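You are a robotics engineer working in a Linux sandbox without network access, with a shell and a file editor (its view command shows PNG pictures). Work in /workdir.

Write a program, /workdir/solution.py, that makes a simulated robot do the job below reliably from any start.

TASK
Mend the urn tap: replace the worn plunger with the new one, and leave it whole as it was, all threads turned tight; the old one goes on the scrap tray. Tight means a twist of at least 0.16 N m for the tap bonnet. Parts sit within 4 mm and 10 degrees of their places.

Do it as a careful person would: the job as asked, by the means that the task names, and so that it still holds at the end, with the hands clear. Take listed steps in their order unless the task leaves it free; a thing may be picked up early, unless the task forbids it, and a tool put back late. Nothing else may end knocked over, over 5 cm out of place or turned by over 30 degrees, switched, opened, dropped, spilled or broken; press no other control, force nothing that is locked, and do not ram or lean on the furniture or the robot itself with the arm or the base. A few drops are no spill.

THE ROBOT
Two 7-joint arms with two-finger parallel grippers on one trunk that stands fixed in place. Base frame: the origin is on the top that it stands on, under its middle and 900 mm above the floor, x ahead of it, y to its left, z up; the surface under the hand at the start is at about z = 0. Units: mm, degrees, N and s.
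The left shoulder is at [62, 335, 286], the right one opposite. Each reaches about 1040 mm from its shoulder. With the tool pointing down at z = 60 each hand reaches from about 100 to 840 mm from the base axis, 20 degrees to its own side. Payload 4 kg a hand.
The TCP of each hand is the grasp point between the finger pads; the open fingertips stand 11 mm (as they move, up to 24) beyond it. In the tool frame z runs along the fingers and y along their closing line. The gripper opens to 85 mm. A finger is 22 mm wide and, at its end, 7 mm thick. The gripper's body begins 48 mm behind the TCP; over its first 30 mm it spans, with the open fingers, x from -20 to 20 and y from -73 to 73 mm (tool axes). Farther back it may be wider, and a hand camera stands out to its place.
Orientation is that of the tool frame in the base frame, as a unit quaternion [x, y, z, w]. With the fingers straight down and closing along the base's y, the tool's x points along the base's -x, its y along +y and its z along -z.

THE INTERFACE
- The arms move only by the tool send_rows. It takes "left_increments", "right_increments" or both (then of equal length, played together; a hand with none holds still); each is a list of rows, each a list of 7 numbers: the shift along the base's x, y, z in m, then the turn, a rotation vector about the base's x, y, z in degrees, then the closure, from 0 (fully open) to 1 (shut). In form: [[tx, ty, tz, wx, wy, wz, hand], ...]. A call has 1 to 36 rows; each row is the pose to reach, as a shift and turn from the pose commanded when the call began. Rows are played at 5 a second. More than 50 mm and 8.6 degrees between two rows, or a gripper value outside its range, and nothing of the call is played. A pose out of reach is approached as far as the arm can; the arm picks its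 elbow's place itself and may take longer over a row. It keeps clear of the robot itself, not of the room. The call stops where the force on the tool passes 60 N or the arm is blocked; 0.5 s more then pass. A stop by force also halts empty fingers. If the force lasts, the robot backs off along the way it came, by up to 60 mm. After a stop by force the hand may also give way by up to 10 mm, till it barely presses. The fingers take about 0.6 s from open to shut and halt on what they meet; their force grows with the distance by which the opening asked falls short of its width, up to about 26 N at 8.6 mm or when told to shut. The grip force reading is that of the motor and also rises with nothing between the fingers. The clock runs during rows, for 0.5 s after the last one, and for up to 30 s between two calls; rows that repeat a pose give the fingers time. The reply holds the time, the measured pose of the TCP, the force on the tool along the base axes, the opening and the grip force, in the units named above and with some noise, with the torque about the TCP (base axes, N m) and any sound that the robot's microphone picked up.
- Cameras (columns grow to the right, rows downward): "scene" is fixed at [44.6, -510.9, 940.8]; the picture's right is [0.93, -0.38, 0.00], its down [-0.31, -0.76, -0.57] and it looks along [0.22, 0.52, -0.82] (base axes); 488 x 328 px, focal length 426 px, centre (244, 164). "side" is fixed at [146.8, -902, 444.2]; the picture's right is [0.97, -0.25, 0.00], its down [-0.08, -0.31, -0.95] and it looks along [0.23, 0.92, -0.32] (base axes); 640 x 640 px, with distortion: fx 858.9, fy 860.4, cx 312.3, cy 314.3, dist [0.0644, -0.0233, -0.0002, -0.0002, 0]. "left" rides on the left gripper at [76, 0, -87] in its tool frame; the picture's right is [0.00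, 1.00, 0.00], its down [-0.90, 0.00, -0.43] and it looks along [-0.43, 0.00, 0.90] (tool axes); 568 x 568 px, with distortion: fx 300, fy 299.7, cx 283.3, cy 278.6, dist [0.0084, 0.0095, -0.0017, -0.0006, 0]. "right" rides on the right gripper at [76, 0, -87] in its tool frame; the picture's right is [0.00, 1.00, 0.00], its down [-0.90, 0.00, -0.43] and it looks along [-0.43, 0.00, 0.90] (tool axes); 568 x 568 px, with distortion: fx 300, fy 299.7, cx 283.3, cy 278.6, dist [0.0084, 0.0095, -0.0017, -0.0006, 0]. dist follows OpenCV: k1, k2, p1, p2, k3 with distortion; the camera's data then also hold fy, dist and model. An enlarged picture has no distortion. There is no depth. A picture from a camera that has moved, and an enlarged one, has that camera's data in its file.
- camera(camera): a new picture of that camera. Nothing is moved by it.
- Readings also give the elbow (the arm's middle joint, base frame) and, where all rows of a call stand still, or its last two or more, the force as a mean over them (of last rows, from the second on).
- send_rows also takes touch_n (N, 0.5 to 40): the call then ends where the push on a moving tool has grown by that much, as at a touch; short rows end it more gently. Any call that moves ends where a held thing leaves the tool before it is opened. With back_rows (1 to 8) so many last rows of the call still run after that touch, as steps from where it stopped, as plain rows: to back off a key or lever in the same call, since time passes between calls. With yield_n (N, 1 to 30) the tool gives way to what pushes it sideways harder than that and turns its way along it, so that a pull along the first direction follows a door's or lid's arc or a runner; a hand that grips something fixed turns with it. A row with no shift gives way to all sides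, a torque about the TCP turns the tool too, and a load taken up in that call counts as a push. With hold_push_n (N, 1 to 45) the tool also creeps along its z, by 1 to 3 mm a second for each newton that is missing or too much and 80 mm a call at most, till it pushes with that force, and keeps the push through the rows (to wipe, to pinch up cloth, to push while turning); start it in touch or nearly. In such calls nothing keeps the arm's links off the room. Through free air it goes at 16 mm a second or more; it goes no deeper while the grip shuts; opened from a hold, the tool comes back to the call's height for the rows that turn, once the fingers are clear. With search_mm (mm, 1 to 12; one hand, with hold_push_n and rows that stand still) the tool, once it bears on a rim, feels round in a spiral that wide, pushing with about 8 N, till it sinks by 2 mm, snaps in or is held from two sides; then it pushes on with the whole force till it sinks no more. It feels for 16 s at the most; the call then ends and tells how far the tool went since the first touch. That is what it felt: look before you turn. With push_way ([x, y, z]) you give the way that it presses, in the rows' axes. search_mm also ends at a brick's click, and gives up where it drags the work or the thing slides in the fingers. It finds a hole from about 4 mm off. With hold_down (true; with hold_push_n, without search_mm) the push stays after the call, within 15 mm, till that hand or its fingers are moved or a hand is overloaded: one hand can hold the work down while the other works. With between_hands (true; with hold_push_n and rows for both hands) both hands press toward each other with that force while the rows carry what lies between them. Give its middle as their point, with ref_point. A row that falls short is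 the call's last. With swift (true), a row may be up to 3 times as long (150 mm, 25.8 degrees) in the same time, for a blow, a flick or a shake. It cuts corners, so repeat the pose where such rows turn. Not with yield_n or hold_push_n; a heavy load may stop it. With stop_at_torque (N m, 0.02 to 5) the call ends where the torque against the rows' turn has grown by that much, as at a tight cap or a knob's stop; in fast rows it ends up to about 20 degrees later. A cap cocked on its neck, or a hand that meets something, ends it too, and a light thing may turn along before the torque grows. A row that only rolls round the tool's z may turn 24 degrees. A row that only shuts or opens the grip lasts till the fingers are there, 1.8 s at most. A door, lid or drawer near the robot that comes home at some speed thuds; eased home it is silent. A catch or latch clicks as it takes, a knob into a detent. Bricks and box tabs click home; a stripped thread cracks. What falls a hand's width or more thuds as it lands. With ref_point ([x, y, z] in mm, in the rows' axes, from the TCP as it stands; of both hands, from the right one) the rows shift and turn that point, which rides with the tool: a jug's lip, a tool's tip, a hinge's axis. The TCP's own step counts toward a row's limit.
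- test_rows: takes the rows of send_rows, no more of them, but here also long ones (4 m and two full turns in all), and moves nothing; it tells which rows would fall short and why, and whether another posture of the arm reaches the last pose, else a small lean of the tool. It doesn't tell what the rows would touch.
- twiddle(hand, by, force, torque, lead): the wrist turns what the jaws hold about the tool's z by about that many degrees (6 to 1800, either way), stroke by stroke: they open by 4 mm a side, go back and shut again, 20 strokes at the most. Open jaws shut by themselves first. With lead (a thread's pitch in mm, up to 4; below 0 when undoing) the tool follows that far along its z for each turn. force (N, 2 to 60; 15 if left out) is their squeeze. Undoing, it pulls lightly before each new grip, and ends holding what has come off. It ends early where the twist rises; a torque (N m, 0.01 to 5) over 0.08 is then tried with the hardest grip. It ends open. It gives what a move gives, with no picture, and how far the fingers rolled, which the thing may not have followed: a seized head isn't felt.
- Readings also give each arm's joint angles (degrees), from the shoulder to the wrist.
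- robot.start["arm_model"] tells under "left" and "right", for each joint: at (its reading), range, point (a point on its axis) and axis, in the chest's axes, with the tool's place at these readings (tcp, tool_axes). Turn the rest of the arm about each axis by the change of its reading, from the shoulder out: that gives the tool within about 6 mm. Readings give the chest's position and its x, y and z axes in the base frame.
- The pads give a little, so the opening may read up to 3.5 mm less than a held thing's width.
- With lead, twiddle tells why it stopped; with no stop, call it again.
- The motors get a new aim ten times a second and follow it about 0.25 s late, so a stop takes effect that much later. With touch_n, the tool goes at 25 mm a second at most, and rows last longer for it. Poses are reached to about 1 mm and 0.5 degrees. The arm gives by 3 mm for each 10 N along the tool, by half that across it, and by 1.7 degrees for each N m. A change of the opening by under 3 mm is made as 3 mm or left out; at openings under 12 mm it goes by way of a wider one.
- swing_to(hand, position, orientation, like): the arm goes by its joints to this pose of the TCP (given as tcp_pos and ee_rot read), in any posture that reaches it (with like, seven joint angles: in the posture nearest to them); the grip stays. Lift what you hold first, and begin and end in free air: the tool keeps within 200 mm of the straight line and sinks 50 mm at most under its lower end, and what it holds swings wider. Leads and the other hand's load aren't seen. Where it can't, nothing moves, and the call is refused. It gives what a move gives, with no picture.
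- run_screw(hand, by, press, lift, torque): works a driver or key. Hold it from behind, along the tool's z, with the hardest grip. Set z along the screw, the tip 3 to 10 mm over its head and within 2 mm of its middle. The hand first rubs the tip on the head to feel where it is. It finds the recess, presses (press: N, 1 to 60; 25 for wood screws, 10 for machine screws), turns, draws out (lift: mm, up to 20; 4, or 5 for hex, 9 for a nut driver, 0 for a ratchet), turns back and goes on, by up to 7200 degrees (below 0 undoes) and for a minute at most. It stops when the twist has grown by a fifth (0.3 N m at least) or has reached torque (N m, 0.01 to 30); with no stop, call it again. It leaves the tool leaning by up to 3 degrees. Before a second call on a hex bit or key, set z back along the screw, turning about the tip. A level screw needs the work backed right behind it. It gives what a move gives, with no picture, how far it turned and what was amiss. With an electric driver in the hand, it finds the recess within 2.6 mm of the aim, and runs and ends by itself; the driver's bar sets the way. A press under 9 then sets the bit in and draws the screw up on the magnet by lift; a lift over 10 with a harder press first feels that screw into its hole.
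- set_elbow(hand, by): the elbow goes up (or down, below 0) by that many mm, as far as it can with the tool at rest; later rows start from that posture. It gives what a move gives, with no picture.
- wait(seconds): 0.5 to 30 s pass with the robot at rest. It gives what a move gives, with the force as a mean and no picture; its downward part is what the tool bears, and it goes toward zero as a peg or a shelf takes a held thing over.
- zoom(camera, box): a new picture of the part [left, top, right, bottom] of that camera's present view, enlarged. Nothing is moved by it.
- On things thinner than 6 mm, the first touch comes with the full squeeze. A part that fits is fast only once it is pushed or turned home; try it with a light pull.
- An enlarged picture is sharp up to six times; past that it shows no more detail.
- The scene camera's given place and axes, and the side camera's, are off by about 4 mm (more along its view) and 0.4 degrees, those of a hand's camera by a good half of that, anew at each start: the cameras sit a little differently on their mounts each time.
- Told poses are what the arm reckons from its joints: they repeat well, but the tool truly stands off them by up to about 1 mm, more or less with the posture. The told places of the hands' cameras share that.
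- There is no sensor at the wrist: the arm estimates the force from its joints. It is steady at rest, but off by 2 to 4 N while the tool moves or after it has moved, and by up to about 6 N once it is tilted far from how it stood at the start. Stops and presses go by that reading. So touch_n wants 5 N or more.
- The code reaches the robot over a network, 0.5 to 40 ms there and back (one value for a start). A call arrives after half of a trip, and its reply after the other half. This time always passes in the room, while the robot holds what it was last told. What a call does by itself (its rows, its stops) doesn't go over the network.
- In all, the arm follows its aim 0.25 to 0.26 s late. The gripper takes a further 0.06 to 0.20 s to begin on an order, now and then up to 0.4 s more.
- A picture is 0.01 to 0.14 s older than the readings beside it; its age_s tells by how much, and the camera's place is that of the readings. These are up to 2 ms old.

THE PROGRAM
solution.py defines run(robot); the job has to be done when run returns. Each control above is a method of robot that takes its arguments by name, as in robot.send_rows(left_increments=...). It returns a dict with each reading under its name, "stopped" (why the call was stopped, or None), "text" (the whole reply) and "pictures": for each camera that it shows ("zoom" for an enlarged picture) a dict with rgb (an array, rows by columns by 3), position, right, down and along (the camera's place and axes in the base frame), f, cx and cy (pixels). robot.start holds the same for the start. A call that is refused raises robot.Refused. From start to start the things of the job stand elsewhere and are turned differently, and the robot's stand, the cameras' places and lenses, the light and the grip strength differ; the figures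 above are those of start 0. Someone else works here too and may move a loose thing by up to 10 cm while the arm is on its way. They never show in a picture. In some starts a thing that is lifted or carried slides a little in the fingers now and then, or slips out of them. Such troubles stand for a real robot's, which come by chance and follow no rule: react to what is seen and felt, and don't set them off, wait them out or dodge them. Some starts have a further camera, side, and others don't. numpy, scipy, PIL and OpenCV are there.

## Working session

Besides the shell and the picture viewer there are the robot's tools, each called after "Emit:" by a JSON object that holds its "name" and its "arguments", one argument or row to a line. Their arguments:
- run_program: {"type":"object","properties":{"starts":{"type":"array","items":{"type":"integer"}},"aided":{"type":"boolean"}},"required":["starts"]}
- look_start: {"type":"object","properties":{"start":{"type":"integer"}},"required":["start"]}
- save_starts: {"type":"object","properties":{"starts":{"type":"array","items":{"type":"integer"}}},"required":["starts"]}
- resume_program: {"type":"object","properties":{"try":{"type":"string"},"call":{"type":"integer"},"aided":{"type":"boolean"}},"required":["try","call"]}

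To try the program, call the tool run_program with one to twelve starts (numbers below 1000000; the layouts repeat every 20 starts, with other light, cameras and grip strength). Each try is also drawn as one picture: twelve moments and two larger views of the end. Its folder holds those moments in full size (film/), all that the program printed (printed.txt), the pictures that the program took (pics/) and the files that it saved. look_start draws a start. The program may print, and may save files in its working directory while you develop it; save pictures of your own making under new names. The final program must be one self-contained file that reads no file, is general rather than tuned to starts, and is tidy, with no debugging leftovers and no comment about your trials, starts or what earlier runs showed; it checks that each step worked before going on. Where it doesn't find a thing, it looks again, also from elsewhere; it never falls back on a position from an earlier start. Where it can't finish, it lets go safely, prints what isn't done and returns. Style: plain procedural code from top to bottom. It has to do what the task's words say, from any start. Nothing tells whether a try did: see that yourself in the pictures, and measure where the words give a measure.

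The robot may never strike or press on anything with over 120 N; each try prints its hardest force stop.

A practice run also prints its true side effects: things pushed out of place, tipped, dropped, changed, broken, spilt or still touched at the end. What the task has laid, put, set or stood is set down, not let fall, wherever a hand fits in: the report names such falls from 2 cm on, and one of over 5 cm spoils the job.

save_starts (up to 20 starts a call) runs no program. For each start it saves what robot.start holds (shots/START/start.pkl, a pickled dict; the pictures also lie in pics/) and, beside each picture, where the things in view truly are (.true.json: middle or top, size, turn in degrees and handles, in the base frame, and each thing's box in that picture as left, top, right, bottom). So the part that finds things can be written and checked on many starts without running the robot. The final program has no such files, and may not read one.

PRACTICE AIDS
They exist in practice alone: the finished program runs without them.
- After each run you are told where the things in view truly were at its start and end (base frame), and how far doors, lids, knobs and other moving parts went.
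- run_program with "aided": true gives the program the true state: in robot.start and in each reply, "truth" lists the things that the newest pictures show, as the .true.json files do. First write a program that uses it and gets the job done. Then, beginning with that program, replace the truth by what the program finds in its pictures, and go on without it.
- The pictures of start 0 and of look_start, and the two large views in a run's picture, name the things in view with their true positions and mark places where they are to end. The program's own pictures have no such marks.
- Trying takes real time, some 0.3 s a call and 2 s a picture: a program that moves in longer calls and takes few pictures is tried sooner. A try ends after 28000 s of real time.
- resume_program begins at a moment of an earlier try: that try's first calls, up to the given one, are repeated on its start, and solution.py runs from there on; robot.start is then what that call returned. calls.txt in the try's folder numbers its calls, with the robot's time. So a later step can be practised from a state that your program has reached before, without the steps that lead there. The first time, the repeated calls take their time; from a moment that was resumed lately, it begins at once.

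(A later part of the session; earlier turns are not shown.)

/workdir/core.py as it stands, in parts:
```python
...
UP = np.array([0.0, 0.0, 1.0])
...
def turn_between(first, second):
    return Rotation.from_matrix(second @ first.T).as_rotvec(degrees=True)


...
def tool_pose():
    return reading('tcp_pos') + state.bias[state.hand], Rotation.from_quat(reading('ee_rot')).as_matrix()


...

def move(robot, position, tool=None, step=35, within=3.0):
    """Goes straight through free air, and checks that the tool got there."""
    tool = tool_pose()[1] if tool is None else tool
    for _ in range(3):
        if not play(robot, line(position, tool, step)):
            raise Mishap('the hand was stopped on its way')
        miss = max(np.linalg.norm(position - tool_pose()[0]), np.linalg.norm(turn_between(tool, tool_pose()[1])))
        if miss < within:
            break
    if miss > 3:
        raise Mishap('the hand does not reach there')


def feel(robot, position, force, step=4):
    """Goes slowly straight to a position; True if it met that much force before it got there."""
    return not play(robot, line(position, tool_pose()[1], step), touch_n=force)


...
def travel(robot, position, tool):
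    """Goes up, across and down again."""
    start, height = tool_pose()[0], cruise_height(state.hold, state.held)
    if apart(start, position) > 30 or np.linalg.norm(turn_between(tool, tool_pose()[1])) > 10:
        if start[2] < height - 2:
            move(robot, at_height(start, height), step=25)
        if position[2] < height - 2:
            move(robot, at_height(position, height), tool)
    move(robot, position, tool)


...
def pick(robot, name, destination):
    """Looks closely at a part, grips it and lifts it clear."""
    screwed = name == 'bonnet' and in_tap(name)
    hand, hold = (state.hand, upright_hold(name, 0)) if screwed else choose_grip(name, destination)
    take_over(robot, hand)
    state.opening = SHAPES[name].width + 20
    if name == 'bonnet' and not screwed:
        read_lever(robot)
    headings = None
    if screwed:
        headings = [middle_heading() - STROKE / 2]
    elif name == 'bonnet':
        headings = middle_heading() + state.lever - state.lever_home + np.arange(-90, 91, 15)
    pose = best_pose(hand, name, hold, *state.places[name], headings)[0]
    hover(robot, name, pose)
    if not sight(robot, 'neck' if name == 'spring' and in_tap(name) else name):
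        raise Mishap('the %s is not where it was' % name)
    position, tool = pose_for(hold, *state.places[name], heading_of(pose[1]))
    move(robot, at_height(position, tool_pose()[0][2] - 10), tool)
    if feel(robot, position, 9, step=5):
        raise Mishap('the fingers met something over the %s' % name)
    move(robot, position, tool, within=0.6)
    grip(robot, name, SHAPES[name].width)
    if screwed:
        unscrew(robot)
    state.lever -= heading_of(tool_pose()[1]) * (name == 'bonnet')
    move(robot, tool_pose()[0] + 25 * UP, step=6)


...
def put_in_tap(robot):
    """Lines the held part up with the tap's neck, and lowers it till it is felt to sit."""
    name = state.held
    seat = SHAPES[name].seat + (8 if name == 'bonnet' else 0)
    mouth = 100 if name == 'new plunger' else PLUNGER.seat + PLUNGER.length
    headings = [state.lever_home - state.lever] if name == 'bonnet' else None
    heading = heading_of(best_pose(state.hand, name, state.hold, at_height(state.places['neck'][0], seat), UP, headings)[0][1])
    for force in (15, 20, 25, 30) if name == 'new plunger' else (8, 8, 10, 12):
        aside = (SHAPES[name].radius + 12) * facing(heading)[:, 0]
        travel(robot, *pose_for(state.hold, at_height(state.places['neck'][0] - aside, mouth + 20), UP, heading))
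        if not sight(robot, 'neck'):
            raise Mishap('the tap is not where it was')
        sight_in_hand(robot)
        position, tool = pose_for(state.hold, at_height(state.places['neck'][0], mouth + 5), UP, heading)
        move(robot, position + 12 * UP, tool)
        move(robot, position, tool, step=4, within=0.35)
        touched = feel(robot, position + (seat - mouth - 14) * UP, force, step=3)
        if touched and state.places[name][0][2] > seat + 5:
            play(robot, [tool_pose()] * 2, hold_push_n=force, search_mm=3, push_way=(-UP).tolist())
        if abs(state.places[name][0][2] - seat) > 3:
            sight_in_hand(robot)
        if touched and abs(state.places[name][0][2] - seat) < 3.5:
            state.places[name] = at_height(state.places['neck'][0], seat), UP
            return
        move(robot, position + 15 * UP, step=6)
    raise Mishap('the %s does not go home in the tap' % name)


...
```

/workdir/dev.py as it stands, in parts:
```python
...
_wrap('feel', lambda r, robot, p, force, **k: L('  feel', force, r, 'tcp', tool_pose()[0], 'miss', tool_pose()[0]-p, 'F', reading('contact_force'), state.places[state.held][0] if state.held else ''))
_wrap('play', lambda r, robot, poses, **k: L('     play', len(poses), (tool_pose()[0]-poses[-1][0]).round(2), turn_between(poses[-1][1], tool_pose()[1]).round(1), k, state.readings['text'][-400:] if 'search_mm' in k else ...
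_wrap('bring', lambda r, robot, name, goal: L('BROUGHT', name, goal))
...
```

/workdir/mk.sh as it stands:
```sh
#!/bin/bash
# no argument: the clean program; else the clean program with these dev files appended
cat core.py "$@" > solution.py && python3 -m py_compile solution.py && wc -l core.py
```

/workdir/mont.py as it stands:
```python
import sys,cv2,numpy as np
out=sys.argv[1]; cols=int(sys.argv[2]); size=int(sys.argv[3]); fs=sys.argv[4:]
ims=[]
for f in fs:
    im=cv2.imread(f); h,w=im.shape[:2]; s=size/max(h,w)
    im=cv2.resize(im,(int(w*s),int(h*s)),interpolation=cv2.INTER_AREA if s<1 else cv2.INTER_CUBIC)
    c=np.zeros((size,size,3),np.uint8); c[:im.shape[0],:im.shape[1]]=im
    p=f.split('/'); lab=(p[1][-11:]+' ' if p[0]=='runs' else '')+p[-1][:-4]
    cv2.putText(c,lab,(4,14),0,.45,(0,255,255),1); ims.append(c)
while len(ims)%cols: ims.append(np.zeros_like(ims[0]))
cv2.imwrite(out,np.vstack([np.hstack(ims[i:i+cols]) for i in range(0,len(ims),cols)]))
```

```bash
cd /workdir && grep -E "play|feel|MISHAP|picked|BROUGHT" runs/016_start26/log.txt | cut -c1-150 | sed -n 1,200p | grep -vE "play 2 \[ ?-?0\.0?[0-9]* +-?0\.0[0-9]* +-?0\.0[0-9]* *\]" | tail -75
```

```text
151 234.2      play 1 [-0.18  0.4  -0.82] [0.2 0.2 0.2] {} 
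152 235.0      play 1 [-0.08 -0.7   0.38] [0.2 0.2 0.2] {} 
153 235.7      play 1 [0.02 0.3  0.28] [-0.4  0.1 -0.3] {} 
154 237.1      play 2 [ 0.2  0.1 -0.2] [ 0.1 -0.5  0. ] {} 
155 238.6      play 5 [ 0.8 -0.9 -0.1] [-0.  -0.1  0. ] {} 
155 238.6 picked new plunger left hold [-0.59  0.   69.08] gap 10.0 gripN 40.4 F [ 0.  -2.3 -1.9] j [  6.  20. -28. 134.  20.  29. -20.]
156 240.0      play 4 [-1.1  0.8  0.4] [0.1 0.1 0. ] {} 
158 243.0      play 1 [0.01 0.35 0.4 ] [ 0.1  0.2 -0.3] {} 
163 246.1      play 1 [-0.13 -0.72 -1.2 ] [ 0.2 -0.1 -0. ] {} 
164 247.2      play 3 [0.17 0.98 0.8 ] [ 0.1 -0.   0.2] {} 
165 247.9      play 1 [ 0.57 -1.02 -0.  ] [ 0.1 -0.  -0.3] {} 
166 248.7      play 1 [-0.73  0.28 -0.3 ] [ 0.1 -0.   0.2] {} 
167 252.5   feel 15 True tcp [161.66 -31.77 135.16] miss [ 0.07 -0.72  9.4 ] F [-0.3  1.1  0. ] [161.72 -31.62  66.4 ]
168 253.6      play 2 [0. 0. 0.] [0. 0. 0.] {} 
169 254.6      play 2 [-0.2   0.6   0.46] [-0.1 -0.1  0. ] {} 
171 255.6 BROUGHT new plunger tap
172 257.2      play 1 [0.6  0.1  0.13] [-0.2 -0.1  0.1] {} 
173 258.8      play 5 [ 0.63 -0.37  0.13] [-0.3  0.3 -0.1] {} 
174 260.1      play 4 [-1.17  0.63 -0.17] [ 0.4 -0.2 -0.1] {} 
177 262.0      play 1 [ 0.33  0.01 -0.5 ] [ 0.3  0.2 -0.1] {} 
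178 263.8   feel 9 False tcp [ 309.32 -113.78   39.06] miss [-0.17 -0.59  0.06] F [ 0.2 -0.5  0.6] 
179 264.5      play 1 [0.93 0.41 0.06] [-0.3  0.   0.4] {} 
180 265.2      play 1 [0.13 0.11 0.46] [ 0.2 -0.4 -0.1] {} 
181 266.6      play 2 [-0.7  0.2 -0.3] [0.2 0.  0. ] {} 
182 268.1      play 5 [ 0.3 -0.9  0.4] [-0.2 -0.  -0. ] {} 
182 268.1 picked spring left hold [ 0.64 -0.   39.16] gap 19.6 gripN 40.8 F [ 1.2 -0.9 -2.4] j [ 41.  48. -34.  91.  33.  51. -27.]
185 272.6      play 1 [-0.33 -0.5  -0.  ] [-0.3  0.3 -0. ] {} 
190 275.7      play 1 [-0.27  0.81  0.02] [ 0.4 -0.  -0.3] {} 
191 277.1      play 4 [-0.17 -0.79 -0.08] [-0.  -0.1 -0.3] {} 
192 277.8      play 1 [-0.17 -0.79  0.02] [-0.1 -0.1  0.2] {} 
193 278.5      play 1 [0.93 0.41 0.22] [-0.1 -0.1  0.2] {} 
194 283.3   feel 8 True tcp [161.2  -30.57 127.19] miss [-0.27 -0.09  8.12] F [0.5 0.4 0.7] [161.61 -31.32  87.12]
195 284.5      play 2 [ 0.   0.  -0.1] [0. 0. 0.] {} 
196 285.4      play 2 [0.1  0.1  0.99] [-0.2 -0.  -0. ] {} 
198 286.4 BROUGHT spring tap
199 288.0      play 1 [ 0.    0.2  -0.21] [0. 0. 0.] {} 
204 293.6      play 2 [-0.48  0.28 -0.79] [-0.3  0.1 -0.2] {} 
207 295.5      play 1 [ 0.56 -0.15 -0.1 ] [ 0.   0.1 -0.2] {} 
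208 299.0   feel 9 False tcp [298.08  43.38  49.99] miss [-0.34  0.05 -0.01] F [-0.7 -1.3  1.2] 
209 299.8      play 1 [0.86 0.55 0.19] [0.  0.1 0.3] {} 
210 300.5      play 1 [-0.34  0.25 -0.21] [0.  0.1 0.3] {} 
211 302.7      play 2 [ 0.2 -0.4  0.3] [-0.2 -0.2 -0.4] {} 
212 304.3      play 5 [-0.1  0.6  0.8] [-0.1  0.   0.1] {} 
212 304.3 picked bonnet left hold [-0.16 -0.   50.09] gap 41.1 gripN 40.7 F [ 0.5 -0.5 -1.6] j [ 27.  34. -32. 118.  31.  36. -31.]
214 307.7      play 5 [-1.13  0.17 -1.3 ] [ 0.1 -0.5 -0.1] {} 
215 308.4      play 1 [0.87 0.07 1.  ] [-0.1  0.2 -0.1] {} 
220 311.6      play 1 [ 0.15 -1.   -1.15] [0.2 0.1 0.5] {} 
221 312.7      play 3 [0.25 0.6  1.25] [ 0.   0.1 -0.1] {} 
222 313.6      play 1 [ 0.05  0.7  -0.35] [-0.3 -0.4  0.1] {} 
223 314.3      play 1 [ 0.25 -0.6   0.45] [ 0.1  0.  -0.1] {} 
224 318.5   feel 8 True tcp [162.06 -30.9  147.7 ] miss [0.25 0.3  8.75] F [-0.3  0.8  0.4] [162.05 -30.7   97.75]
226 322.5      play 2 [ 0.  -1.  -0.4] [-0.   0.1 -0. ] {} 
228 326.7      play 1 [0.72 0.51 0.82] [-0.1  0.3 -0.3] {} 
229 328.1      play 2 [-0.4  0.2  0.1] [ 0.1  0.  -0. ] {} 
231 332.8      play 2 [0. 0. 0.] [ 0.   0.  -0.3] {} 
233 336.4      play 1 [ 0.82 -0.19 -0.9 ] [-0.2  0.2  0. ] {} 
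234 337.7      play 2 [-0.3  1.   0. ] [ 0.6  0.1 -0. ] {} 
236 342.5      play 2 [-0.1  0.1  0. ] [-0.1 -0.1  0.1] {} 
238 346.2      play 1 [ 0.22  0.01 -0.22] [ 0.2  0.1 -0.2] {} 
239 348.0      play 2 [-0.4  0.3  0.2] [0. 0. 0.] {} 
241 352.6      play 2 [ 0.   0.1 -0.1] [ 0.1  0.1 -0.3] {} 
243 356.3      play 1 [-0.28 -0.59 -0.24] [-0.   0.1 -0.1] {} 
244 357.6      play 2 [-0.4  0.2  0.2] [0. 0. 0.] {} 
246 361.9      play 2 [ 0.5 -1.  -0.9] [0. 0. 0.] {} 
248 365.6      play 1 [ 0.12  0.01 -0.06] [ 0.1  0.2 -0.1] {} 
249 366.9      play 2 [-0.2  0.1  0.2] [0. 0. 0.] {} 
251 371.0      play 2 [-0.1 -1.3 -0.5] [-0.1  0.5  0.3] {} 
253 374.7      play 1 [-0.48  0.21 -0.78] [ 0.  -0.1 -0.3] {} 
254 376.5      play 2 [0.1 0.  0.1] [0. 0. 0.] {} 
256 379.8      play 2 [0.1 0.  0. ] [-0.1  0.  -0.1] {} 
257 380.8      play 2 [ 0.44 -0.84  0.3 ] [0.1 0.1 0.4] {} 
258 381.5      play 1 [-0.08 -0.09 -0.42] [0.  0.  0.1] {} 
260 397.2      play 3 [-0.2  1.   0.9] [-0.1 -0.1  0. ] {} 
262 398.3 BROUGHT bonnet tap
263 399.1      play 1 [-0.1  -0.4  -0.39] [-0.  -0.1 -0. ] {} 
```

```bash
cd /workdir && python3 - <<'EOF'
s=open('core.py').read()
def rep(a,b):
    global s
    assert s.count(a)==1,a
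    s=s.replace(a,b)
rep('''def move(robot, position, tool=None, step=35, within=3.0):''','''def move(robot, position, tool=None, step=35):''')
rep('''        miss = max(np.linalg.norm(position - tool_pose()[0]), np.linalg.norm(turn_between(tool, tool_pose()[1])))
        if miss < within:
            break
    if miss > 3:
        raise Mishap''','''        if max(np.linalg.norm(position - tool_pose()[0]), np.linalg.norm(turn_between(tool, tool_pose()[1]))) < 3:
            return
    raise Mishap''')
rep("move(robot, position, tool, within=0.6)","move(robot, position, tool)")
rep('''        move(robot, position + 12 * UP, tool)
        move(robot, position, tool, step=4, within=0.35)
        touched = feel(robot, position + (seat - mouth - 14) * UP, force, step=3)
''','''        move(robot, position + 8 * UP, tool)
        touched = feel(robot, position + (seat - mouth - 12) * UP, force, step=3)
''')
open('core.py','w').write(s)
d=open('dev.py').read()
d=d.replace("if len(poses) < 6 else None)","if 'search_mm' in k else None)")
open('dev.py','w').write(d)
EOF
./mk.sh dev.py
```

```text
824 core.py
```

Emit:
{"name": "run_program", "arguments": {
  "starts": [105,109,110,111,112,113,114,115,116,117,118,119],
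  "aided": true
}}

```text
start 105: the program ran to its end; ended at 412 s after 255 calls; force stops 0; side effects: none; picture: runs/017_start105/film.png
truly, at the start (base frame, mm): urn tap body middle [156.0, 67.0, 50.0], turned -68.0 degrees; new plunger middle [244.0, 219.0, 40.0], turned -98.0 degrees; tap bonnet middle [142.0, 61.0, 135.0], turned -68.0 degrees; scrap tray middle [255.0, -182.0, 15.0], turned 95.0 degrees; urn tap leaflet middle [496.0, 171.0, 133.0], turned -102.0 degrees; spares tray middle [247.0, 239.0, 9.0], turned -98.0 degrees
truly, at the end (base frame, mm): urn tap body middle [155.0, 67.0, 50.0], turned -68.0 degrees; new plunger middle [141.0, 61.0, 102.0], turned -98.0 degrees; tap bonnet middle [141.0, 61.0, 135.0], turned -67.0 degrees; worn plunger middle [254.0, -178.0, 40.0], turned -64.0 degrees; scrap tray middle [255.0, -182.0, 15.0], turned 95.0 degrees; tea towel middle [499.0, -680.0, 3.0], its own corners [[611.0, -771.0, 1.0], [612.0, -764.0, 3.0], [603.0, -766.0, 5.0], [601.0, -769.0, 6.0]], 26% lying open
truly, parts that move: label drawer slides from 0 (shut) to 240 (open) mm: 0 at the start, 0 to 0 on the way, 0 at the end; scoop drawer slides from 0 (shut) to 240 (open) mm: 0 at the start, 0 to 0 on the way, 0 at the end

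start 109: the program ran to its end; ended at 411 s after 255 calls; force stops 0; side effects: none; picture: runs/017_start109/film.png
truly, at the start (base frame, mm): urn tap body middle [174.0, 19.0, 50.0], turned -58.0 degrees; new plunger middle [216.0, 253.0, 40.0], turned -107.0 degrees; tap bonnet middle [161.0, 11.0, 135.0], turned -58.0 degrees; scrap tray middle [199.0, -196.0, 15.0], turned 148.0 degrees; urn tap leaflet middle [512.0, 221.0, 133.0], turned -81.0 degrees; spares tray middle [222.0, 272.0, 9.0], turned -107.0 degrees; chopping board middle [550.0, -270.0, 7.0], turned 90.0 degrees
truly, at the end (base frame, mm): urn tap body middle [174.0, 18.0, 50.0], turned -58.0 degrees; new plunger middle [161.0, 10.0, 102.0], turned -107.0 degrees; tap bonnet middle [161.0, 10.0, 135.0], turned -63.0 degrees; worn plunger middle [195.0, -194.0, 40.0], turned -58.0 degrees; scrap tray middle [199.0, -196.0, 15.0], turned 148.0 degrees; tea towel middle [449.0, -630.0, 3.0], its own corners [[561.0, -720.0, 1.0], [562.0, -714.0, 3.0], [554.0, -715.0, 5.0], [551.0, -718.0, 6.0]], 26% lying open
truly, parts that move: label drawer slides from 0 (shut) to 240 (open) mm: 0 at the start, 0 to 0 on the way, 0 at the end; scoop drawer slides from 0 (shut) to 240 (open) mm: 0 at the start, 0 to 0 on the way, 0 at the end

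start 110: the program ran to its end; ended at 287 s after 190 calls; force stops 0; side effects: none; picture: runs/017_start110/film.png
truly, at the start (base frame, mm): urn tap body middle [205.0, 79.0, 50.0], turned -19.0 degrees; new plunger middle [236.0, 223.0, 40.0], turned -81.0 degrees; tap bonnet middle [200.0, 65.0, 135.0], turned -19.0 degrees; scrap tray middle [264.0, -175.0, 15.0], turned -162.0 degrees; urn tap leaflet middle [486.0, 209.0, 133.0], turned -104.0 degrees; spares tray middle [233.0, 242.0, 9.0], turned -81.0 degrees; chopping board middle [550.0, -270.0, 7.0], turned 90.0 degrees
truly, at the end (base frame, mm): urn tap body middle [204.0, 79.0, 50.0], turned -19.0 degrees; new plunger middle [200.0, 65.0, 102.0], turned -81.0 degrees; tap spring middle [110.0, -100.0, 17.0], turned -51.0 degrees; tap bonnet middle [134.0, -65.0, 45.0], turned -21.0 degrees; worn plunger middle [261.0, -180.0, 40.0], turned -31.0 degrees; scrap tray middle [264.0, -175.0, 15.0], turned -162.0 degrees; urn tap leaflet middle [486.0, 209.0, 133.0], turned -104.0 degrees; tea towel middle [449.0, -630.0, 3.0], its own corners [[561.0, -721.0, 1.0], [562.0, -714.0, 3.0], [553.0, -716.0, 5.0], [551.0, -719.0, 6.0]], 26% lying open
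EXC Mishap('the spring is not where it was')

start 111: the program ran to its end; ended at 409 s after 257 calls; force stops 0; side effects: none; picture: runs/017_start111/film.png
truly, at the start (base frame, mm): urn tap body middle [290.0, 116.0, 50.0], turned -138.0 degrees; new plunger middle [203.0, 306.0, 40.0], turned -110.0 degrees; tap bonnet middle [280.0, 127.0, 135.0], turned -138.0 degrees; scrap tray middle [149.0, -88.0, 15.0], turned 173.0 degrees; urn tap leaflet middle [551.0, 264.0, 133.0], turned -101.0 degrees; spares tray middle [210.0, 324.0, 9.0], turned -110.0 degrees; chopping board middle [550.0, -220.0, 7.0], turned 90.0 degrees
truly, at the end (base frame, mm): urn tap body middle [290.0, 116.0, 50.0], turned -138.0 degrees; new plunger middle [280.0, 127.0, 102.0], turned -35.0 degrees; tap bonnet middle [280.0, 127.0, 135.0], turned -137.0 degrees; worn plunger middle [143.0, -91.0, 40.0], turned -175.0 degrees; scrap tray middle [149.0, -88.0, 15.0], turned 173.0 degrees; tea towel middle [449.0, -580.0, 3.0], its own corners [[561.0, -671.0, 1.0], [562.0, -664.0, 3.0], [553.0, -666.0, 5.0], [551.0, -669.0, 6.0]], 26% lying open
truly, parts that move: label drawer slides from 0 (shut) to 240 (open) mm: 0 at the start, 0 to 0 on the way, 0 at the end; scoop drawer slides from 0 (shut) to 240 (open) mm: 0 at the start, 0 to 0 on the way, 0 at the end

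start 112: the program ran to its end; ended at 409 s after 255 calls; force stops 0; side effects: none; picture: runs/017_start112/film.png
truly, at the start (base frame, mm): urn tap body middle [252.0, -16.0, 50.0], turned -149.0 degrees; new plunger middle [207.0, 190.0, 40.0], turned -114.0 degrees; tap bonnet middle [244.0, -3.0, 135.0], turned -149.0 degrees; scrap tray middle [208.0, -215.0, 15.0], turned -58.0 degrees; urn tap leaflet middle [513.0, 203.0, 133.0], turned -89.0 degrees; chopping board middle [600.0, -320.0, 7.0], turned 90.0 degrees; spares tray middle [215.0, 209.0, 9.0], turned -114.0 degrees
truly, at the end (base frame, mm): urn tap body middle [252.0, -16.0, 50.0], turned -149.0 degrees; new plunger middle [244.0, -3.0, 102.0], turned -130.0 degrees; tap bonnet middle [244.0, -3.0, 135.0], turned -149.0 degrees; worn plunger middle [207.0, -215.0, 40.0], turned -163.0 degrees; scrap tray middle [208.0, -215.0, 15.0], turned -58.0 degrees; tea towel middle [499.0, -680.0, 3.0], its own corners [[611.0, -771.0, 1.0], [612.0, -764.0, 3.0], [603.0, -766.0, 5.0], [601.0, -769.0, 6.0]], 26% lying open
truly, parts that move: label drawer slides from 0 (shut) to 240 (open) mm: 0 at the start, 0 to 0 on the way, 0 at the end; scoop drawer slides from 0 (shut) to 240 (open) mm: 0 at the start, 0 to 0 on the way, 0 at the end

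start 113: the program ran to its end; ended at 49 s after 29 calls; force stops 0; side effects: none; picture: runs/017_start113/film.png
truly, at the start (base frame, mm): urn tap body middle [296.0, 64.0, 50.0], turned -90.0 degrees; new plunger middle [269.0, 247.0, 40.0], turned -97.0 degrees; tap bonnet middle [281.0, 64.0, 135.0], turned -90.0 degrees; scrap tray middle [255.0, -161.0, 15.0], turned -115.0 degrees; urn tap leaflet middle [592.0, 245.0, 133.0], turned -101.0 degrees; spares tray middle [272.0, 267.0, 9.0], turned -97.0 degrees
truly, at the end (base frame, mm): urn tap body middle [296.0, 64.0, 50.0], turned -90.0 degrees; new plunger middle [269.0, 247.0, 40.0], turned -97.0 degrees; tap bonnet middle [281.0, 64.0, 135.0], turned -90.0 degrees; scrap tray middle [255.0, -161.0, 15.0], turned -115.0 degrees
EXC Mishap('the bonnet is not where it was')

start 114: the program ran to its end; ended at 355 s after 218 calls; force stops 0; side effects: ut new is still touched; picture: runs/017_start114/film.png
truly, at the start (base frame, mm): urn tap body middle [177.0, 130.0, 50.0], turned -43.0 degrees; new plunger middle [219.0, 321.0, 40.0], turned -80.0 degrees; tap bonnet middle [166.0, 119.0, 135.0], turned -43.0 degrees; scrap tray middle [230.0, -158.0, 15.0], turned -152.0 degrees; urn tap leaflet middle [499.0, 281.0, 133.0], turned -96.0 degrees; spares tray middle [215.0, 341.0, 9.0], turned -80.0 degrees
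truly, at the end (base frame, mm): urn tap body middle [177.0, 130.0, 50.0], turned -43.0 degrees; new plunger middle [328.0, 1.0, 343.0], turned -164.0 degrees; tap spring middle [142.0, -30.0, 17.0], turned -28.0 degrees; tap bonnet middle [269.0, 15.0, 45.0], turned -44.0 degrees; worn plunger middle [226.0, -162.0, 40.0], turned -59.0 degrees; scrap tray middle [230.0, -158.0, 15.0], turned -152.0 degrees; urn tap leaflet middle [499.0, 281.0, 133.0], turned -96.0 degrees
truly, parts that move: label drawer slides from 0 (shut) to 240 (open) mm: 0 at the start, 0 to 0 on the way, 0 at the end
EXC Mishap('the new plunger does not go home in the tap')

start 115: the program ran to its end; ended at 314 s after 209 calls; force stops 0; side effects: ut new is still touched; picture: runs/017_start115/film.png
truly, at the start (base frame, mm): urn tap body middle [300.0, -80.0, 50.0], turned -81.0 degrees; new plunger middle [235.0, 134.0, 40.0], turned -98.0 degrees; tap bonnet middle [285.0, -82.0, 135.0], turned -81.0 degrees; scrap tray middle [292.0, -319.0, 15.0], turned -38.0 degrees; urn tap leaflet middle [568.0, 78.0, 133.0], turned -83.0 degrees; chopping board middle [600.0, -370.0, 7.0], turned 90.0 degrees
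truly, at the end (base frame, mm): urn tap body middle [300.0, -80.0, 50.0], turned -81.0 degrees; new plunger middle [330.0, 0.0, 348.0], turned -45.0 degrees; tap spring middle [357.0, 72.0, 17.0], turned -66.0 degrees; tap bonnet middle [148.0, -36.0, 45.0], turned -83.0 degrees; worn plunger middle [294.0, -324.0, 40.0], turned -95.0 degrees; scrap tray middle [292.0, -319.0, 15.0], turned -38.0 degrees; urn tap leaflet middle [568.0, 78.0, 133.0], turned -83.0 degrees; spares tray middle [238.0, 153.0, 9.0], turned -98.0 degrees
EXC Mishap('the new plunger does not go home in the tap')

start 116: the program ran to its end; ended at 393 s after 251 calls; force stops 0; side effects: none; picture: runs/017_start116/film.png
truly, at the start (base frame, mm): urn tap body middle [222.0, 27.0, 50.0], turned -122.0 degrees; new plunger middle [324.0, 179.0, 40.0], turned -93.0 degrees; tap bonnet middle [209.0, 35.0, 135.0], turned -122.0 degrees; scrap tray middle [367.0, -218.0, 15.0], turned 62.0 degrees; urn tap leaflet middle [531.0, 200.0, 133.0], turned -87.0 degrees; spares tray middle [325.0, 199.0, 9.0], turned -93.0 degrees; chopping board middle [650.0, -320.0, 7.0], turned 90.0 degrees
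truly, at the end (base frame, mm): urn tap body middle [222.0, 27.0, 50.0], turned -122.0 degrees; new plunger middle [209.0, 35.0, 102.0], turned -118.0 degrees; tap bonnet middle [209.0, 35.0, 135.0], turned -124.0 degrees; worn plunger middle [368.0, -220.0, 40.0], turned -123.0 degrees; scrap tray middle [367.0, -218.0, 15.0], turned 62.0 degrees
truly, parts that move: label drawer slides from 0 (shut) to 240 (open) mm: 0 at the start, 0 to 0 on the way, 0 at the end

start 117: the program ran to its end; ended at 386 s after 250 calls; force stops 0; side effects: none; picture: runs/017_start117/film.png
truly, at the start (base frame, mm): urn tap body middle [220.0, 13.0, 50.0], turned -106.0 degrees; new plunger middle [305.0, 214.0, 40.0], turned -115.0 degrees; tap bonnet middle [206.0, 17.0, 135.0], turned -106.0 degrees; scrap tray middle [294.0, -209.0, 15.0], turned -131.0 degrees; urn tap leaflet middle [611.0, 238.0, 133.0], turned -85.0 degrees; spares tray middle [313.0, 233.0, 9.0], turned -115.0 degrees
truly, at the end (base frame, mm): urn tap body middle [220.0, 13.0, 50.0], turned -106.0 degrees; new plunger middle [206.0, 17.0, 102.0], turned -144.0 degrees; tap bonnet middle [206.0, 17.0, 135.0], turned -105.0 degrees; worn plunger middle [299.0, -207.0, 40.0], turned -106.0 degrees; scrap tray middle [294.0, -209.0, 15.0], turned -131.0 degrees

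start 118: the program ran to its end; ended at 415 s after 255 calls; force stops 0; side effects: none; picture: runs/017_start118/film.png
truly, at the start (base frame, mm): urn tap body middle [248.0, 31.0, 50.0], turned -80.0 degrees; new plunger middle [237.0, 190.0, 40.0], turned -82.0 degrees; tap bonnet middle [234.0, 28.0, 135.0], turned -80.0 degrees; scrap tray middle [140.0, -166.0, 15.0], turned -118.0 degrees; urn tap leaflet middle [514.0, 141.0, 133.0], turned -105.0 degrees; spares tray middle [234.0, 210.0, 9.0], turned -82.0 degrees; chopping board middle [550.0, -320.0, 7.0], turned 90.0 degrees
truly, at the end (base frame, mm): urn tap body middle [248.0, 30.0, 50.0], turned -80.0 degrees; new plunger middle [234.0, 28.0, 102.0], turned -97.0 degrees; tap bonnet middle [234.0, 28.0, 135.0], turned -81.0 degrees; worn plunger middle [137.0, -165.0, 40.0], turned -95.0 degrees; scrap tray middle [140.0, -166.0, 15.0], turned -118.0 degrees; tea towel middle [449.0, -680.0, 3.0], its own corners [[561.0, -770.0, 1.0], [562.0, -764.0, 3.0], [554.0, -765.0, 5.0], [551.0, -768.0, 6.0]], 26% lying open

start 119: the program ran to its end; ended at 411 s after 254 calls; force stops 0; side effects: none; picture: runs/017_start119/film.png
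truly, at the start (base frame, mm): urn tap body middle [183.0, 3.0, 50.0], turned -119.0 degrees; new plunger middle [322.0, 159.0, 40.0], turned -97.0 degrees; tap bonnet middle [170.0, 11.0, 135.0], turned -119.0 degrees; scrap tray middle [333.0, -275.0, 15.0], turned -106.0 degrees; spares tray middle [324.0, 179.0, 9.0], turned -97.0 degrees; urn tap leaflet middle [661.0, 112.0, 133.0], turned -93.0 degrees; chopping board middle [650.0, -370.0, 7.0], turned 90.0 degrees
truly, at the end (base frame, mm): urn tap body middle [183.0, 3.0, 50.0], turned -119.0 degrees; new plunger middle [170.0, 11.0, 102.0], turned -82.0 degrees; tap bonnet middle [170.0, 11.0, 135.0], turned -118.0 degrees; worn plunger middle [331.0, -283.0, 40.0], turned -179.0 degrees; scrap tray middle [333.0, -275.0, 15.0], turned -106.0 degrees
truly, parts that move: label drawer slides from 0 (shut) to 240 (open) mm: 0 at the start, 0 to 0 on the way, 0 at the end; scoop drawer slides from 0 (shut) to 240 (open) mm: 0 at the start, 0 to 0 on the way, 0 at the end
```

```bash
cd /workdir && for s in 110 113; do echo == $s; grep -B5 -m1 MISHAP runs/017_start$s/log.txt | cut -c1-170; done; for s in 114; do echo == $s; sed -n '/choose new/,/MISHAP/p' runs/017_start$s/log.txt | grep -v "stop send" | cut -c1-420 | head -32; done
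```

```text
== 110
163 257.0   feel 15 True tcp [200.69  64.7  135.6 ] miss [0.14 0.36 7.31] F [ 1.3 -1.8  1. ] [200.86  64.78  66.31]
167 260.4   fit p025 new plunger [200.96  64.58  66.12] axis [0.   0.06] share 0.91 scan 0.66 true-est [-1.   0.4 -0.1] tilt 0 yaw -81.0
167 260.4 BROUGHT new plunger tap
167 260.4 choose spring left hold [-0. -0. 39.] [ 0.  0. -1.]
174 274.1   fit p026 spring [  30.45 -131.66    0.  ] axis [0. 0.] share 0.00 scan 0.06 true-est [ 3.6  8.7 -0. ] tilt 0 yaw -52.0
174 274.1 !! MISHAP the spring is not where it was
== 113
 10  29.1 survey {'scrap': array([ 252., -164.,   15.]), 'spares': array([271., 265.,   9.])}
 12  30.6   fit p002 bonnet [279.71  62.91  89.93] axis [0.06 0.11] share 0.88 scan 0.76 true-est [1.3 1.1 0.1] tilt 0 yaw -90.0
 14  31.8   fit p003 new plunger [268.04 244.97   4.09] axis [-0.    0.06] share 0.48 scan 0.71 true-est [ 1.   2.  -0.1] tilt 0 yaw -97.0
 18  42.0   fit p004 bonnet [277.52  61.99  89.84] axis [0.23 0.11] share 0.43 scan 0.55 true-est [3.5 2.  0.2] tilt 0 yaw -90.0
 18  42.0 !! MISHAP the bonnet is not where it was
== 114
144 225.6 choose new plunger right hold [-0. -0. 69.] [ 0.  0. -1.]
152 241.4   fit p023 new plunger [218.92 320.28   4.29] axis [ 0.06 -0.06] share 0.77 scan 0.71 true-est [ 0.1  0.7 -0.3] tilt 0 yaw -80.0
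154 244.3   feel 9 False tcp [219.74 319.95  72.59] miss [ 0.81 -0.33 -0.41] F [-0.2 -2.2  2.3] 
157 247.7 picked new plunger right hold [-0.42  0.   69.89] gap 9.9 gripN 30.5 F [ 1.8 -1.9  0.5] j [ 63.  68. -47.  43.  44.  82. -19.]
162 252.8   fit p024 neck [166.72 117.75   0.11] axis [-0.  0.] share 0.98 scan 0.76 
164 254.0   fit p025 new plunger [158.76  96.24 119.88] axis [0.23 0.11] share 0.95 scan 0.72 true-est [-1.   0.8  0.1] tilt 0 yaw -80.0
164 254.0   hold True [-0.72  0.04 69.8 ] [ 0.17 -0.12]
166 258.2   feel 15 True tcp [166.49 118.63 148.09] miss [-0.47  0.4  19.28] F [-0.6 -1.2 -3.4] [166.56 118.09  78.28]
167 275.3      play 2 [ 0.7 -0.7 -6.1] [ 1.1 -0.1 -2.9] {'hold_push_n': 15, 'search_mm': 3, 'push_way': [-0.0, -0.0, -1.0]} [0.22, 0.02, -0.04]
right_finger_gap: 9.9
right_gripper_force: 29.8
right_joint angles: [44.1, 41.4, -52.9, 97.7, 38.3, 59.3, -37.5]
right_elbow: [263.0, -144.9, 605.0]
right joints allow a turn about the tool's z of: [210.0, -240.0]
the right tool went since the first touch: [0.8, -0.8, -6.1]
chest position: [0.1, -0.1, 285.7]
chest axes: [[1.0, 0.0, 0.0001], [0.0, 1.0, 0.0], [-0.0001, 0.0, 1.0]]
169 276.3   fit p026 new plunger [167.6  118.86  73.06] axis [-0.4  -1.26] share 0.97 scan 0.56 true-est [-0.3  0.8 -0. ] tilt 0 yaw -81.0
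169 276.3   hold True [-0.33  0.04 69.49] [-0.06 -0.08]
174 280.9   fit p027 neck [166.61 117.68   0.17] axis [0. 0.] share 0.97 scan 0.74 
176 282.1   fit p028 new plunger [159.89  94.28 119.5 ] axis [ 0.46 -0.17] share 0.99 scan 0.72 true-est [-0.   1.8  0.5] tilt 0 yaw -78.0
176 282.1   hold True [-0.68 -0.26 69.68] [-0.25  0.17]
178 287.1   feel 20 False tcp [166.75 119.31 135.77] miss [-0.17  0.69  7.09] F [ 0.1 -7.  18.3] [166.64 118.08  66.1 ]
183 292.1   fit p029 neck [166.49 117.8    0.18] axis [-0.    0.06] share 0.98 scan 0.76 
185 293.2   fit p030 new plunger [160.44  95.48 114.24] axis [-0.34 -0.8 ] share 0.89 scan 0.61 true-est [-0.4  1.5  1.8] tilt 2 yaw -80.0
185 293.2   hold True [-0.04 -0.09 74.92] [-1.2   0.05]
187 297.2   feel 25 True tcp [167.02 119.69 166.47] miss [ 0.08  0.34 32.56] F [-1.1 -3.2  2.4] [166.55 118.44  91.55]
188 314.3      play 2 [-0.3 -1.1 -8.8] [ 0.4 -0.3 -2. ] {'hold_push_n': 25, 'search_mm': 3, 'push_way': [-0.0, -0.0, -1.0]} oment: [0.37, -0.43, 0.1]
right_finger_gap: 9.9
right_gripper_force: 29.8
right_joint angles: [45.8, 40.2, -50.9, 94.5, 34.3, 62.8, -33.1]
right_elbow: [251.9, -144.1, 611.1]
```

```bash
cd /workdir && for s in 115; do echo == $s; sed -n '/choose new/,/MISHAP/p' runs/017_start$s/log.txt | grep -v "stop send" | cut -c1-200 | head -16; done; grep -h "play" runs/017*/log.txt | grep -c search; grep -l "play" runs/017*/log.txt
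```

```text
== 115
143 226.4 choose new plunger left hold [-0. -0. 69.] [ 0.  0. -1.]
148 232.7   fit p022 new plunger [234.85 132.7    4.28] axis [-0.    0.11] share 0.65 scan 0.74 true-est [ 0.1  1.3 -0.3] tilt 0 yaw -98.0
150 235.7   feel 9 False tcp [234.48 132.37  72.77] miss [-0.37 -0.34 -0.23] F [ 0.4 -0.1 -1.2] 
153 239.2 picked new plunger left hold [-0.34 -0.   68.87] gap 10.1 gripN 31.1 F [-0.6 -1.6 -1.3] j [ 52.  17.   5. 137.  -3.  26.   1.]
158 244.2   fit p023 neck [284.79 -82.51   0.19] axis [ 0. -0.] share 0.97 scan 0.78 
160 245.4   fit p024 new plunger [273.2  -61.91 120.67] axis [ 0.17 -0.34] share 0.99 scan 0.71 true-est [-0.3  0.9 -0.7] tilt 0 yaw -113.0
160 245.4   hold True [-0.98 -0.02 68.55] [0.58 0.11]
162 249.8   feel 15 True tcp [285.66 -83.18 149.92] miss [ 0.62 -0.47 22.36] F [ 1.2 -3.  -3.7] [285.34 -82.88  81.37]
163 267.0      play 2 [ 0.1  0.  -5.6] [-0.3 -0.1  1.7] {'hold_push_n': 15, 'search_mm': 3, 'push_way': [-0.0, -0.0, -1.0]} _moment: [0.15, 0.06, 0.06]
right_finger_gap: 85.2
right_gripper_force: 0.1
right_joint angles: [-27.0, 4.0, 23.5, 89.1, -1.3, 87.1, 2.4]
right_elbow: [86.0, -350.1, 705.0]
left joints allow a turn about the tool's z of: [230.0, -230.0]
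the left tool went since the first touch: [0.3, 0.1, -5.4]
chest position: [0.0, 0.0, 285.8]
6
runs/017_start112/log.txt
runs/017_start114/log.txt
runs/017_start115/log.txt
runs/017_start116/log.txt
```

```bash
cd /workdir && for s in 115 114; do echo == $s; sed -n '/choose new/,/MISHAP/p' runs/017_start$s/log.txt | grep -E "feel|hold T|hold F|went since|fit.*plunger" | cut -c1-170 | tail -n +4 | head -30; done; for s in 112 116; do echo == $s;  grep -B3 -A12 " play " runs/017_start$s/log.txt | grep -E "feel|hold T|went since|BROUGHT"| cut -c1-150; done; grep -h "feel 15" runs/01[67]*/log.txt | cut -c1-140; python3 mont.py tmp/m.png 3 420 runs/017_start113/o004.jpg runs/017_start110/p026.png runs/017_start110/p001.png
```

```text
== 115
160 245.4   hold True [-0.98 -0.02 68.55] [0.58 0.11]
162 249.8   feel 15 True tcp [285.66 -83.18 149.92] miss [ 0.62 -0.47 22.36] F [ 1.2 -3.  -3.7] [285.34 -82.88  81.37]
the left tool went since the first touch: [0.3, 0.1, -5.4]
165 268.0   fit p025 new plunger [285.69 -83.35  76.7 ] axis [-0.17  0.29] share 0.91 scan 0.60 true-est [-0.7  1.2 -0.7] tilt 1 yaw -104.0
165 268.0   hold True [-0.27 -0.12 67.96] [0.52 0.15]
172 273.8   fit p027 new plunger [273.22 -62.73 118.69] axis [0.06 0.34] share 0.96 scan 0.76 true-est [-0.3  0.8 -0.7] tilt 1 yaw -105.0
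172 273.8   hold True [-0.46  0.22 68.23] [ 0.03 -0.05]
174 278.9   feel 20 False tcp [285.52 -83.53 134.73] miss [ 0.3  -0.81  7.5 ] F [-1.7  3.2 14. ] [284.93 -82.99  66.5 ]
181 285.0   fit p029 new plunger [273.1  -63.33 119.16] axis [-0.8   0.86] share 0.97 scan 0.70 true-est [ 0.2  1.2 -0.2] tilt 1 yaw -106.0
181 285.0   hold True [ 0.21  0.13 68.43] [-0.98  0.  ]
183 290.1   feel 25 False tcp [285.43 -83.39 134.6 ] miss [ 0.15 -0.31  7.18] F [ 0.3  1.6 13.3] [284.8  -82.8   66.18]
190 296.2   fit p031 new plunger [273.56 -61.62 119.36] axis [-0.52  0.63] share 0.94 scan 0.71 true-est [-0.4  0.5  0.6] tilt 1 yaw -106.0
190 296.2   hold True [ 0.42  0.08 68.83] [-1.62  0.05]
192 301.1   feel 30 False tcp [285.59 -83.94 136.19] miss [-0.23 -0.47  8.38] F [-0.7  3.2 12.7] [284.67 -82.31  67.39]
== 114
164 254.0   hold True [-0.72  0.04 69.8 ] [ 0.17 -0.12]
166 258.2   feel 15 True tcp [166.49 118.63 148.09] miss [-0.47  0.4  19.28] F [-0.6 -1.2 -3.4] [166.56 118.09  78.28]
the right tool went since the first touch: [0.8, -0.8, -6.1]
169 276.3   fit p026 new plunger [167.6  118.86  73.06] axis [-0.4  -1.26] share 0.97 scan 0.56 true-est [-0.3  0.8 -0. ] tilt 0 yaw -81.0
169 276.3   hold True [-0.33  0.04 69.49] [-0.06 -0.08]
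176 282.1   fit p028 new plunger [159.89  94.28 119.5 ] axis [ 0.46 -0.17] share 0.99 scan 0.72 true-est [-0.   1.8  0.5] tilt 0 yaw -78.0
176 282.1   hold True [-0.68 -0.26 69.68] [-0.25  0.17]
178 287.1   feel 20 False tcp [166.75 119.31 135.77] miss [-0.17  0.69  7.09] F [ 0.1 -7.  18.3] [166.64 118.08  66.1 ]
185 293.2   fit p030 new plunger [160.44  95.48 114.24] axis [-0.34 -0.8 ] share 0.89 scan 0.61 true-est [-0.4  1.5  1.8] tilt 2 yaw -80.0
185 293.2   hold True [-0.04 -0.09 74.92] [-1.2   0.05]
187 297.2   feel 25 True tcp [167.02 119.69 166.47] miss [ 0.08  0.34 32.56] F [-1.1 -3.2  2.4] [166.55 118.44  91.55]
the right tool went since the first touch: [-0.2, -0.9, -9.0]
190 315.3   fit p031 new plunger [166.55 117.72  85.01] axis [-0.29 -0.69] share 0.96 scan 0.63 true-est [-0.4  1.6  1. ] tilt 0 yaw -82.0
190 315.3   hold True [-0.24 -0.06 72.62] [-1.29  0.  ]
197 320.9   fit p033 new plunger [161.49  96.82 116.19] axis [-0.52 -1.2 ] share 0.64 scan 0.50 true-est [-0.4  1.4  4.8] tilt 3 yaw -82.0
197 320.9   hold True [ 1.06  0.19 76.66] [-2.54 -0.38]
199 325.1   feel 30 True tcp [167.59 118.77 163.65] miss [ 0.1  -1.16 28.03] F [ 0.8 -0.3 -0.3] [166.55 116.67  87.03]
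the right tool went since the first touch: [0.6, 0.0, -7.8]
202 343.2   fit p034 new plunger [166.64 118.17  84.28] axis [ 0.4  -0.86] share 0.91 scan 0.63 true-est [0.3 1.1 0.7] tilt 1 yaw -83.0
202 343.2   hold True [ 1.04 -0.02 71.59] [-3.02 -0.12]
== 112
164 253.9   feel 15 True tcp [244.4   -0.77 161.12] miss [-0.09 -0.42 33.45] F [ 3.7 -0.8 -3.7] [244.03  -1.02  92.45]
the right tool went since the first touch: [2.4, 1.2, -24.4]
169 262.2 BROUGHT new plunger tap
176 270.6   feel 9 False tcp [ 335.   -125.17   39.32] miss [ 1.   -0.34  0.32] F [ 1.3 -0.7  1. ] 
== 116
184 266.4   feel 8 True tcp [210.4   35.67 176.15] miss [ 0.44 -0.44 55.2 ] F [ 1.3 -2.6  0.2] [210.17  35.45 136.2 ]
the left tool went since the first touch: [-3.7, -1.1, -0.8]
189 282.6 BROUGHT spring tap
199 294.3   feel 9 False tcp [345.15 -38.83  49.81] miss [-0.5   0.65 -0.19] F [ 2.  -2.4 -0.5] 
167 252.5   feel 15 True tcp [161.66 -31.77 135.16] miss [ 0.07 -0.72  9.4 ] F [-0.3  1.1  0. ] [161.72 -31.62  66.4 ]
166 264.8   feel 15 True tcp [260.84 -18.69 135.07] miss [0.31 0.14 9.31] F [0.4 0.1 1.1] [260.95 -18.49  66.31]
164 258.2   feel 15 True tcp [141.49  61.03 135.32] miss [-0.1   0.25  7.25] F [0.  0.5 1. ] [140.94  60.56  66.25]
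164 255.9   feel 15 True tcp [161.27  11.62 135.03] miss [-0.1   0.25  7.58] F [ 1.5 -1.3  2.5] [161.34  11.49  66.58]
163 257.0   feel 15 True tcp [200.69  64.7  135.6 ] miss [0.14 0.36 7.31] F [ 1.3 -1.8  1. ] [200.86  64.78  66.31]
166 258.0   feel 15 True tcp [280.02 125.66 134.89] miss [0.5  0.39 7.93] F [0.  1.2 1.9] [280.09 126.23  66.93]
164 253.9   feel 15 True tcp [244.4   -0.77 161.12] miss [-0.09 -0.42 33.45] F [ 3.7 -0.8 -3.7] [244.03  -1.02  92.45]
166 258.2   feel 15 True tcp [166.49 118.63 148.09] miss [-0.47  0.4  19.28] F [-0.6 -1.2 -3.4] [166.56 118.09  78.28]
162 249.8   feel 15 True tcp [285.66 -83.18 149.92] miss [ 0.62 -0.47 22.36] F [ 1.2 -3.  -3.7] [285.34 -82.88  81.37]
161 243.2   feel 15 True tcp [209.48  35.32 135.61] miss [ 0.01 -0.72  7.4 ] F [ 1.8 -1.9 -0.7] [209.95  35.19  66.4 ]
160 243.7   feel 15 True tcp [205.    17.78 134.94] miss [ 0.18 -0.57  7.44] F [ 0.7 -0.1  1.4] [205.15  17.26  66.44]
165 262.4   feel 15 True tcp [235.99  28.71 134.19] miss [-0.09  0.17  7.05] F [ 1.8 -0.2  1.6] [235.41  28.15  66.05]
162 257.0   feel 15 True tcp [170.46  10.13 135.84] miss [ 0.13 -0.28  7.16] F [ 1.3  0.5 -0.9] [170.43  10.12  66.16]
```

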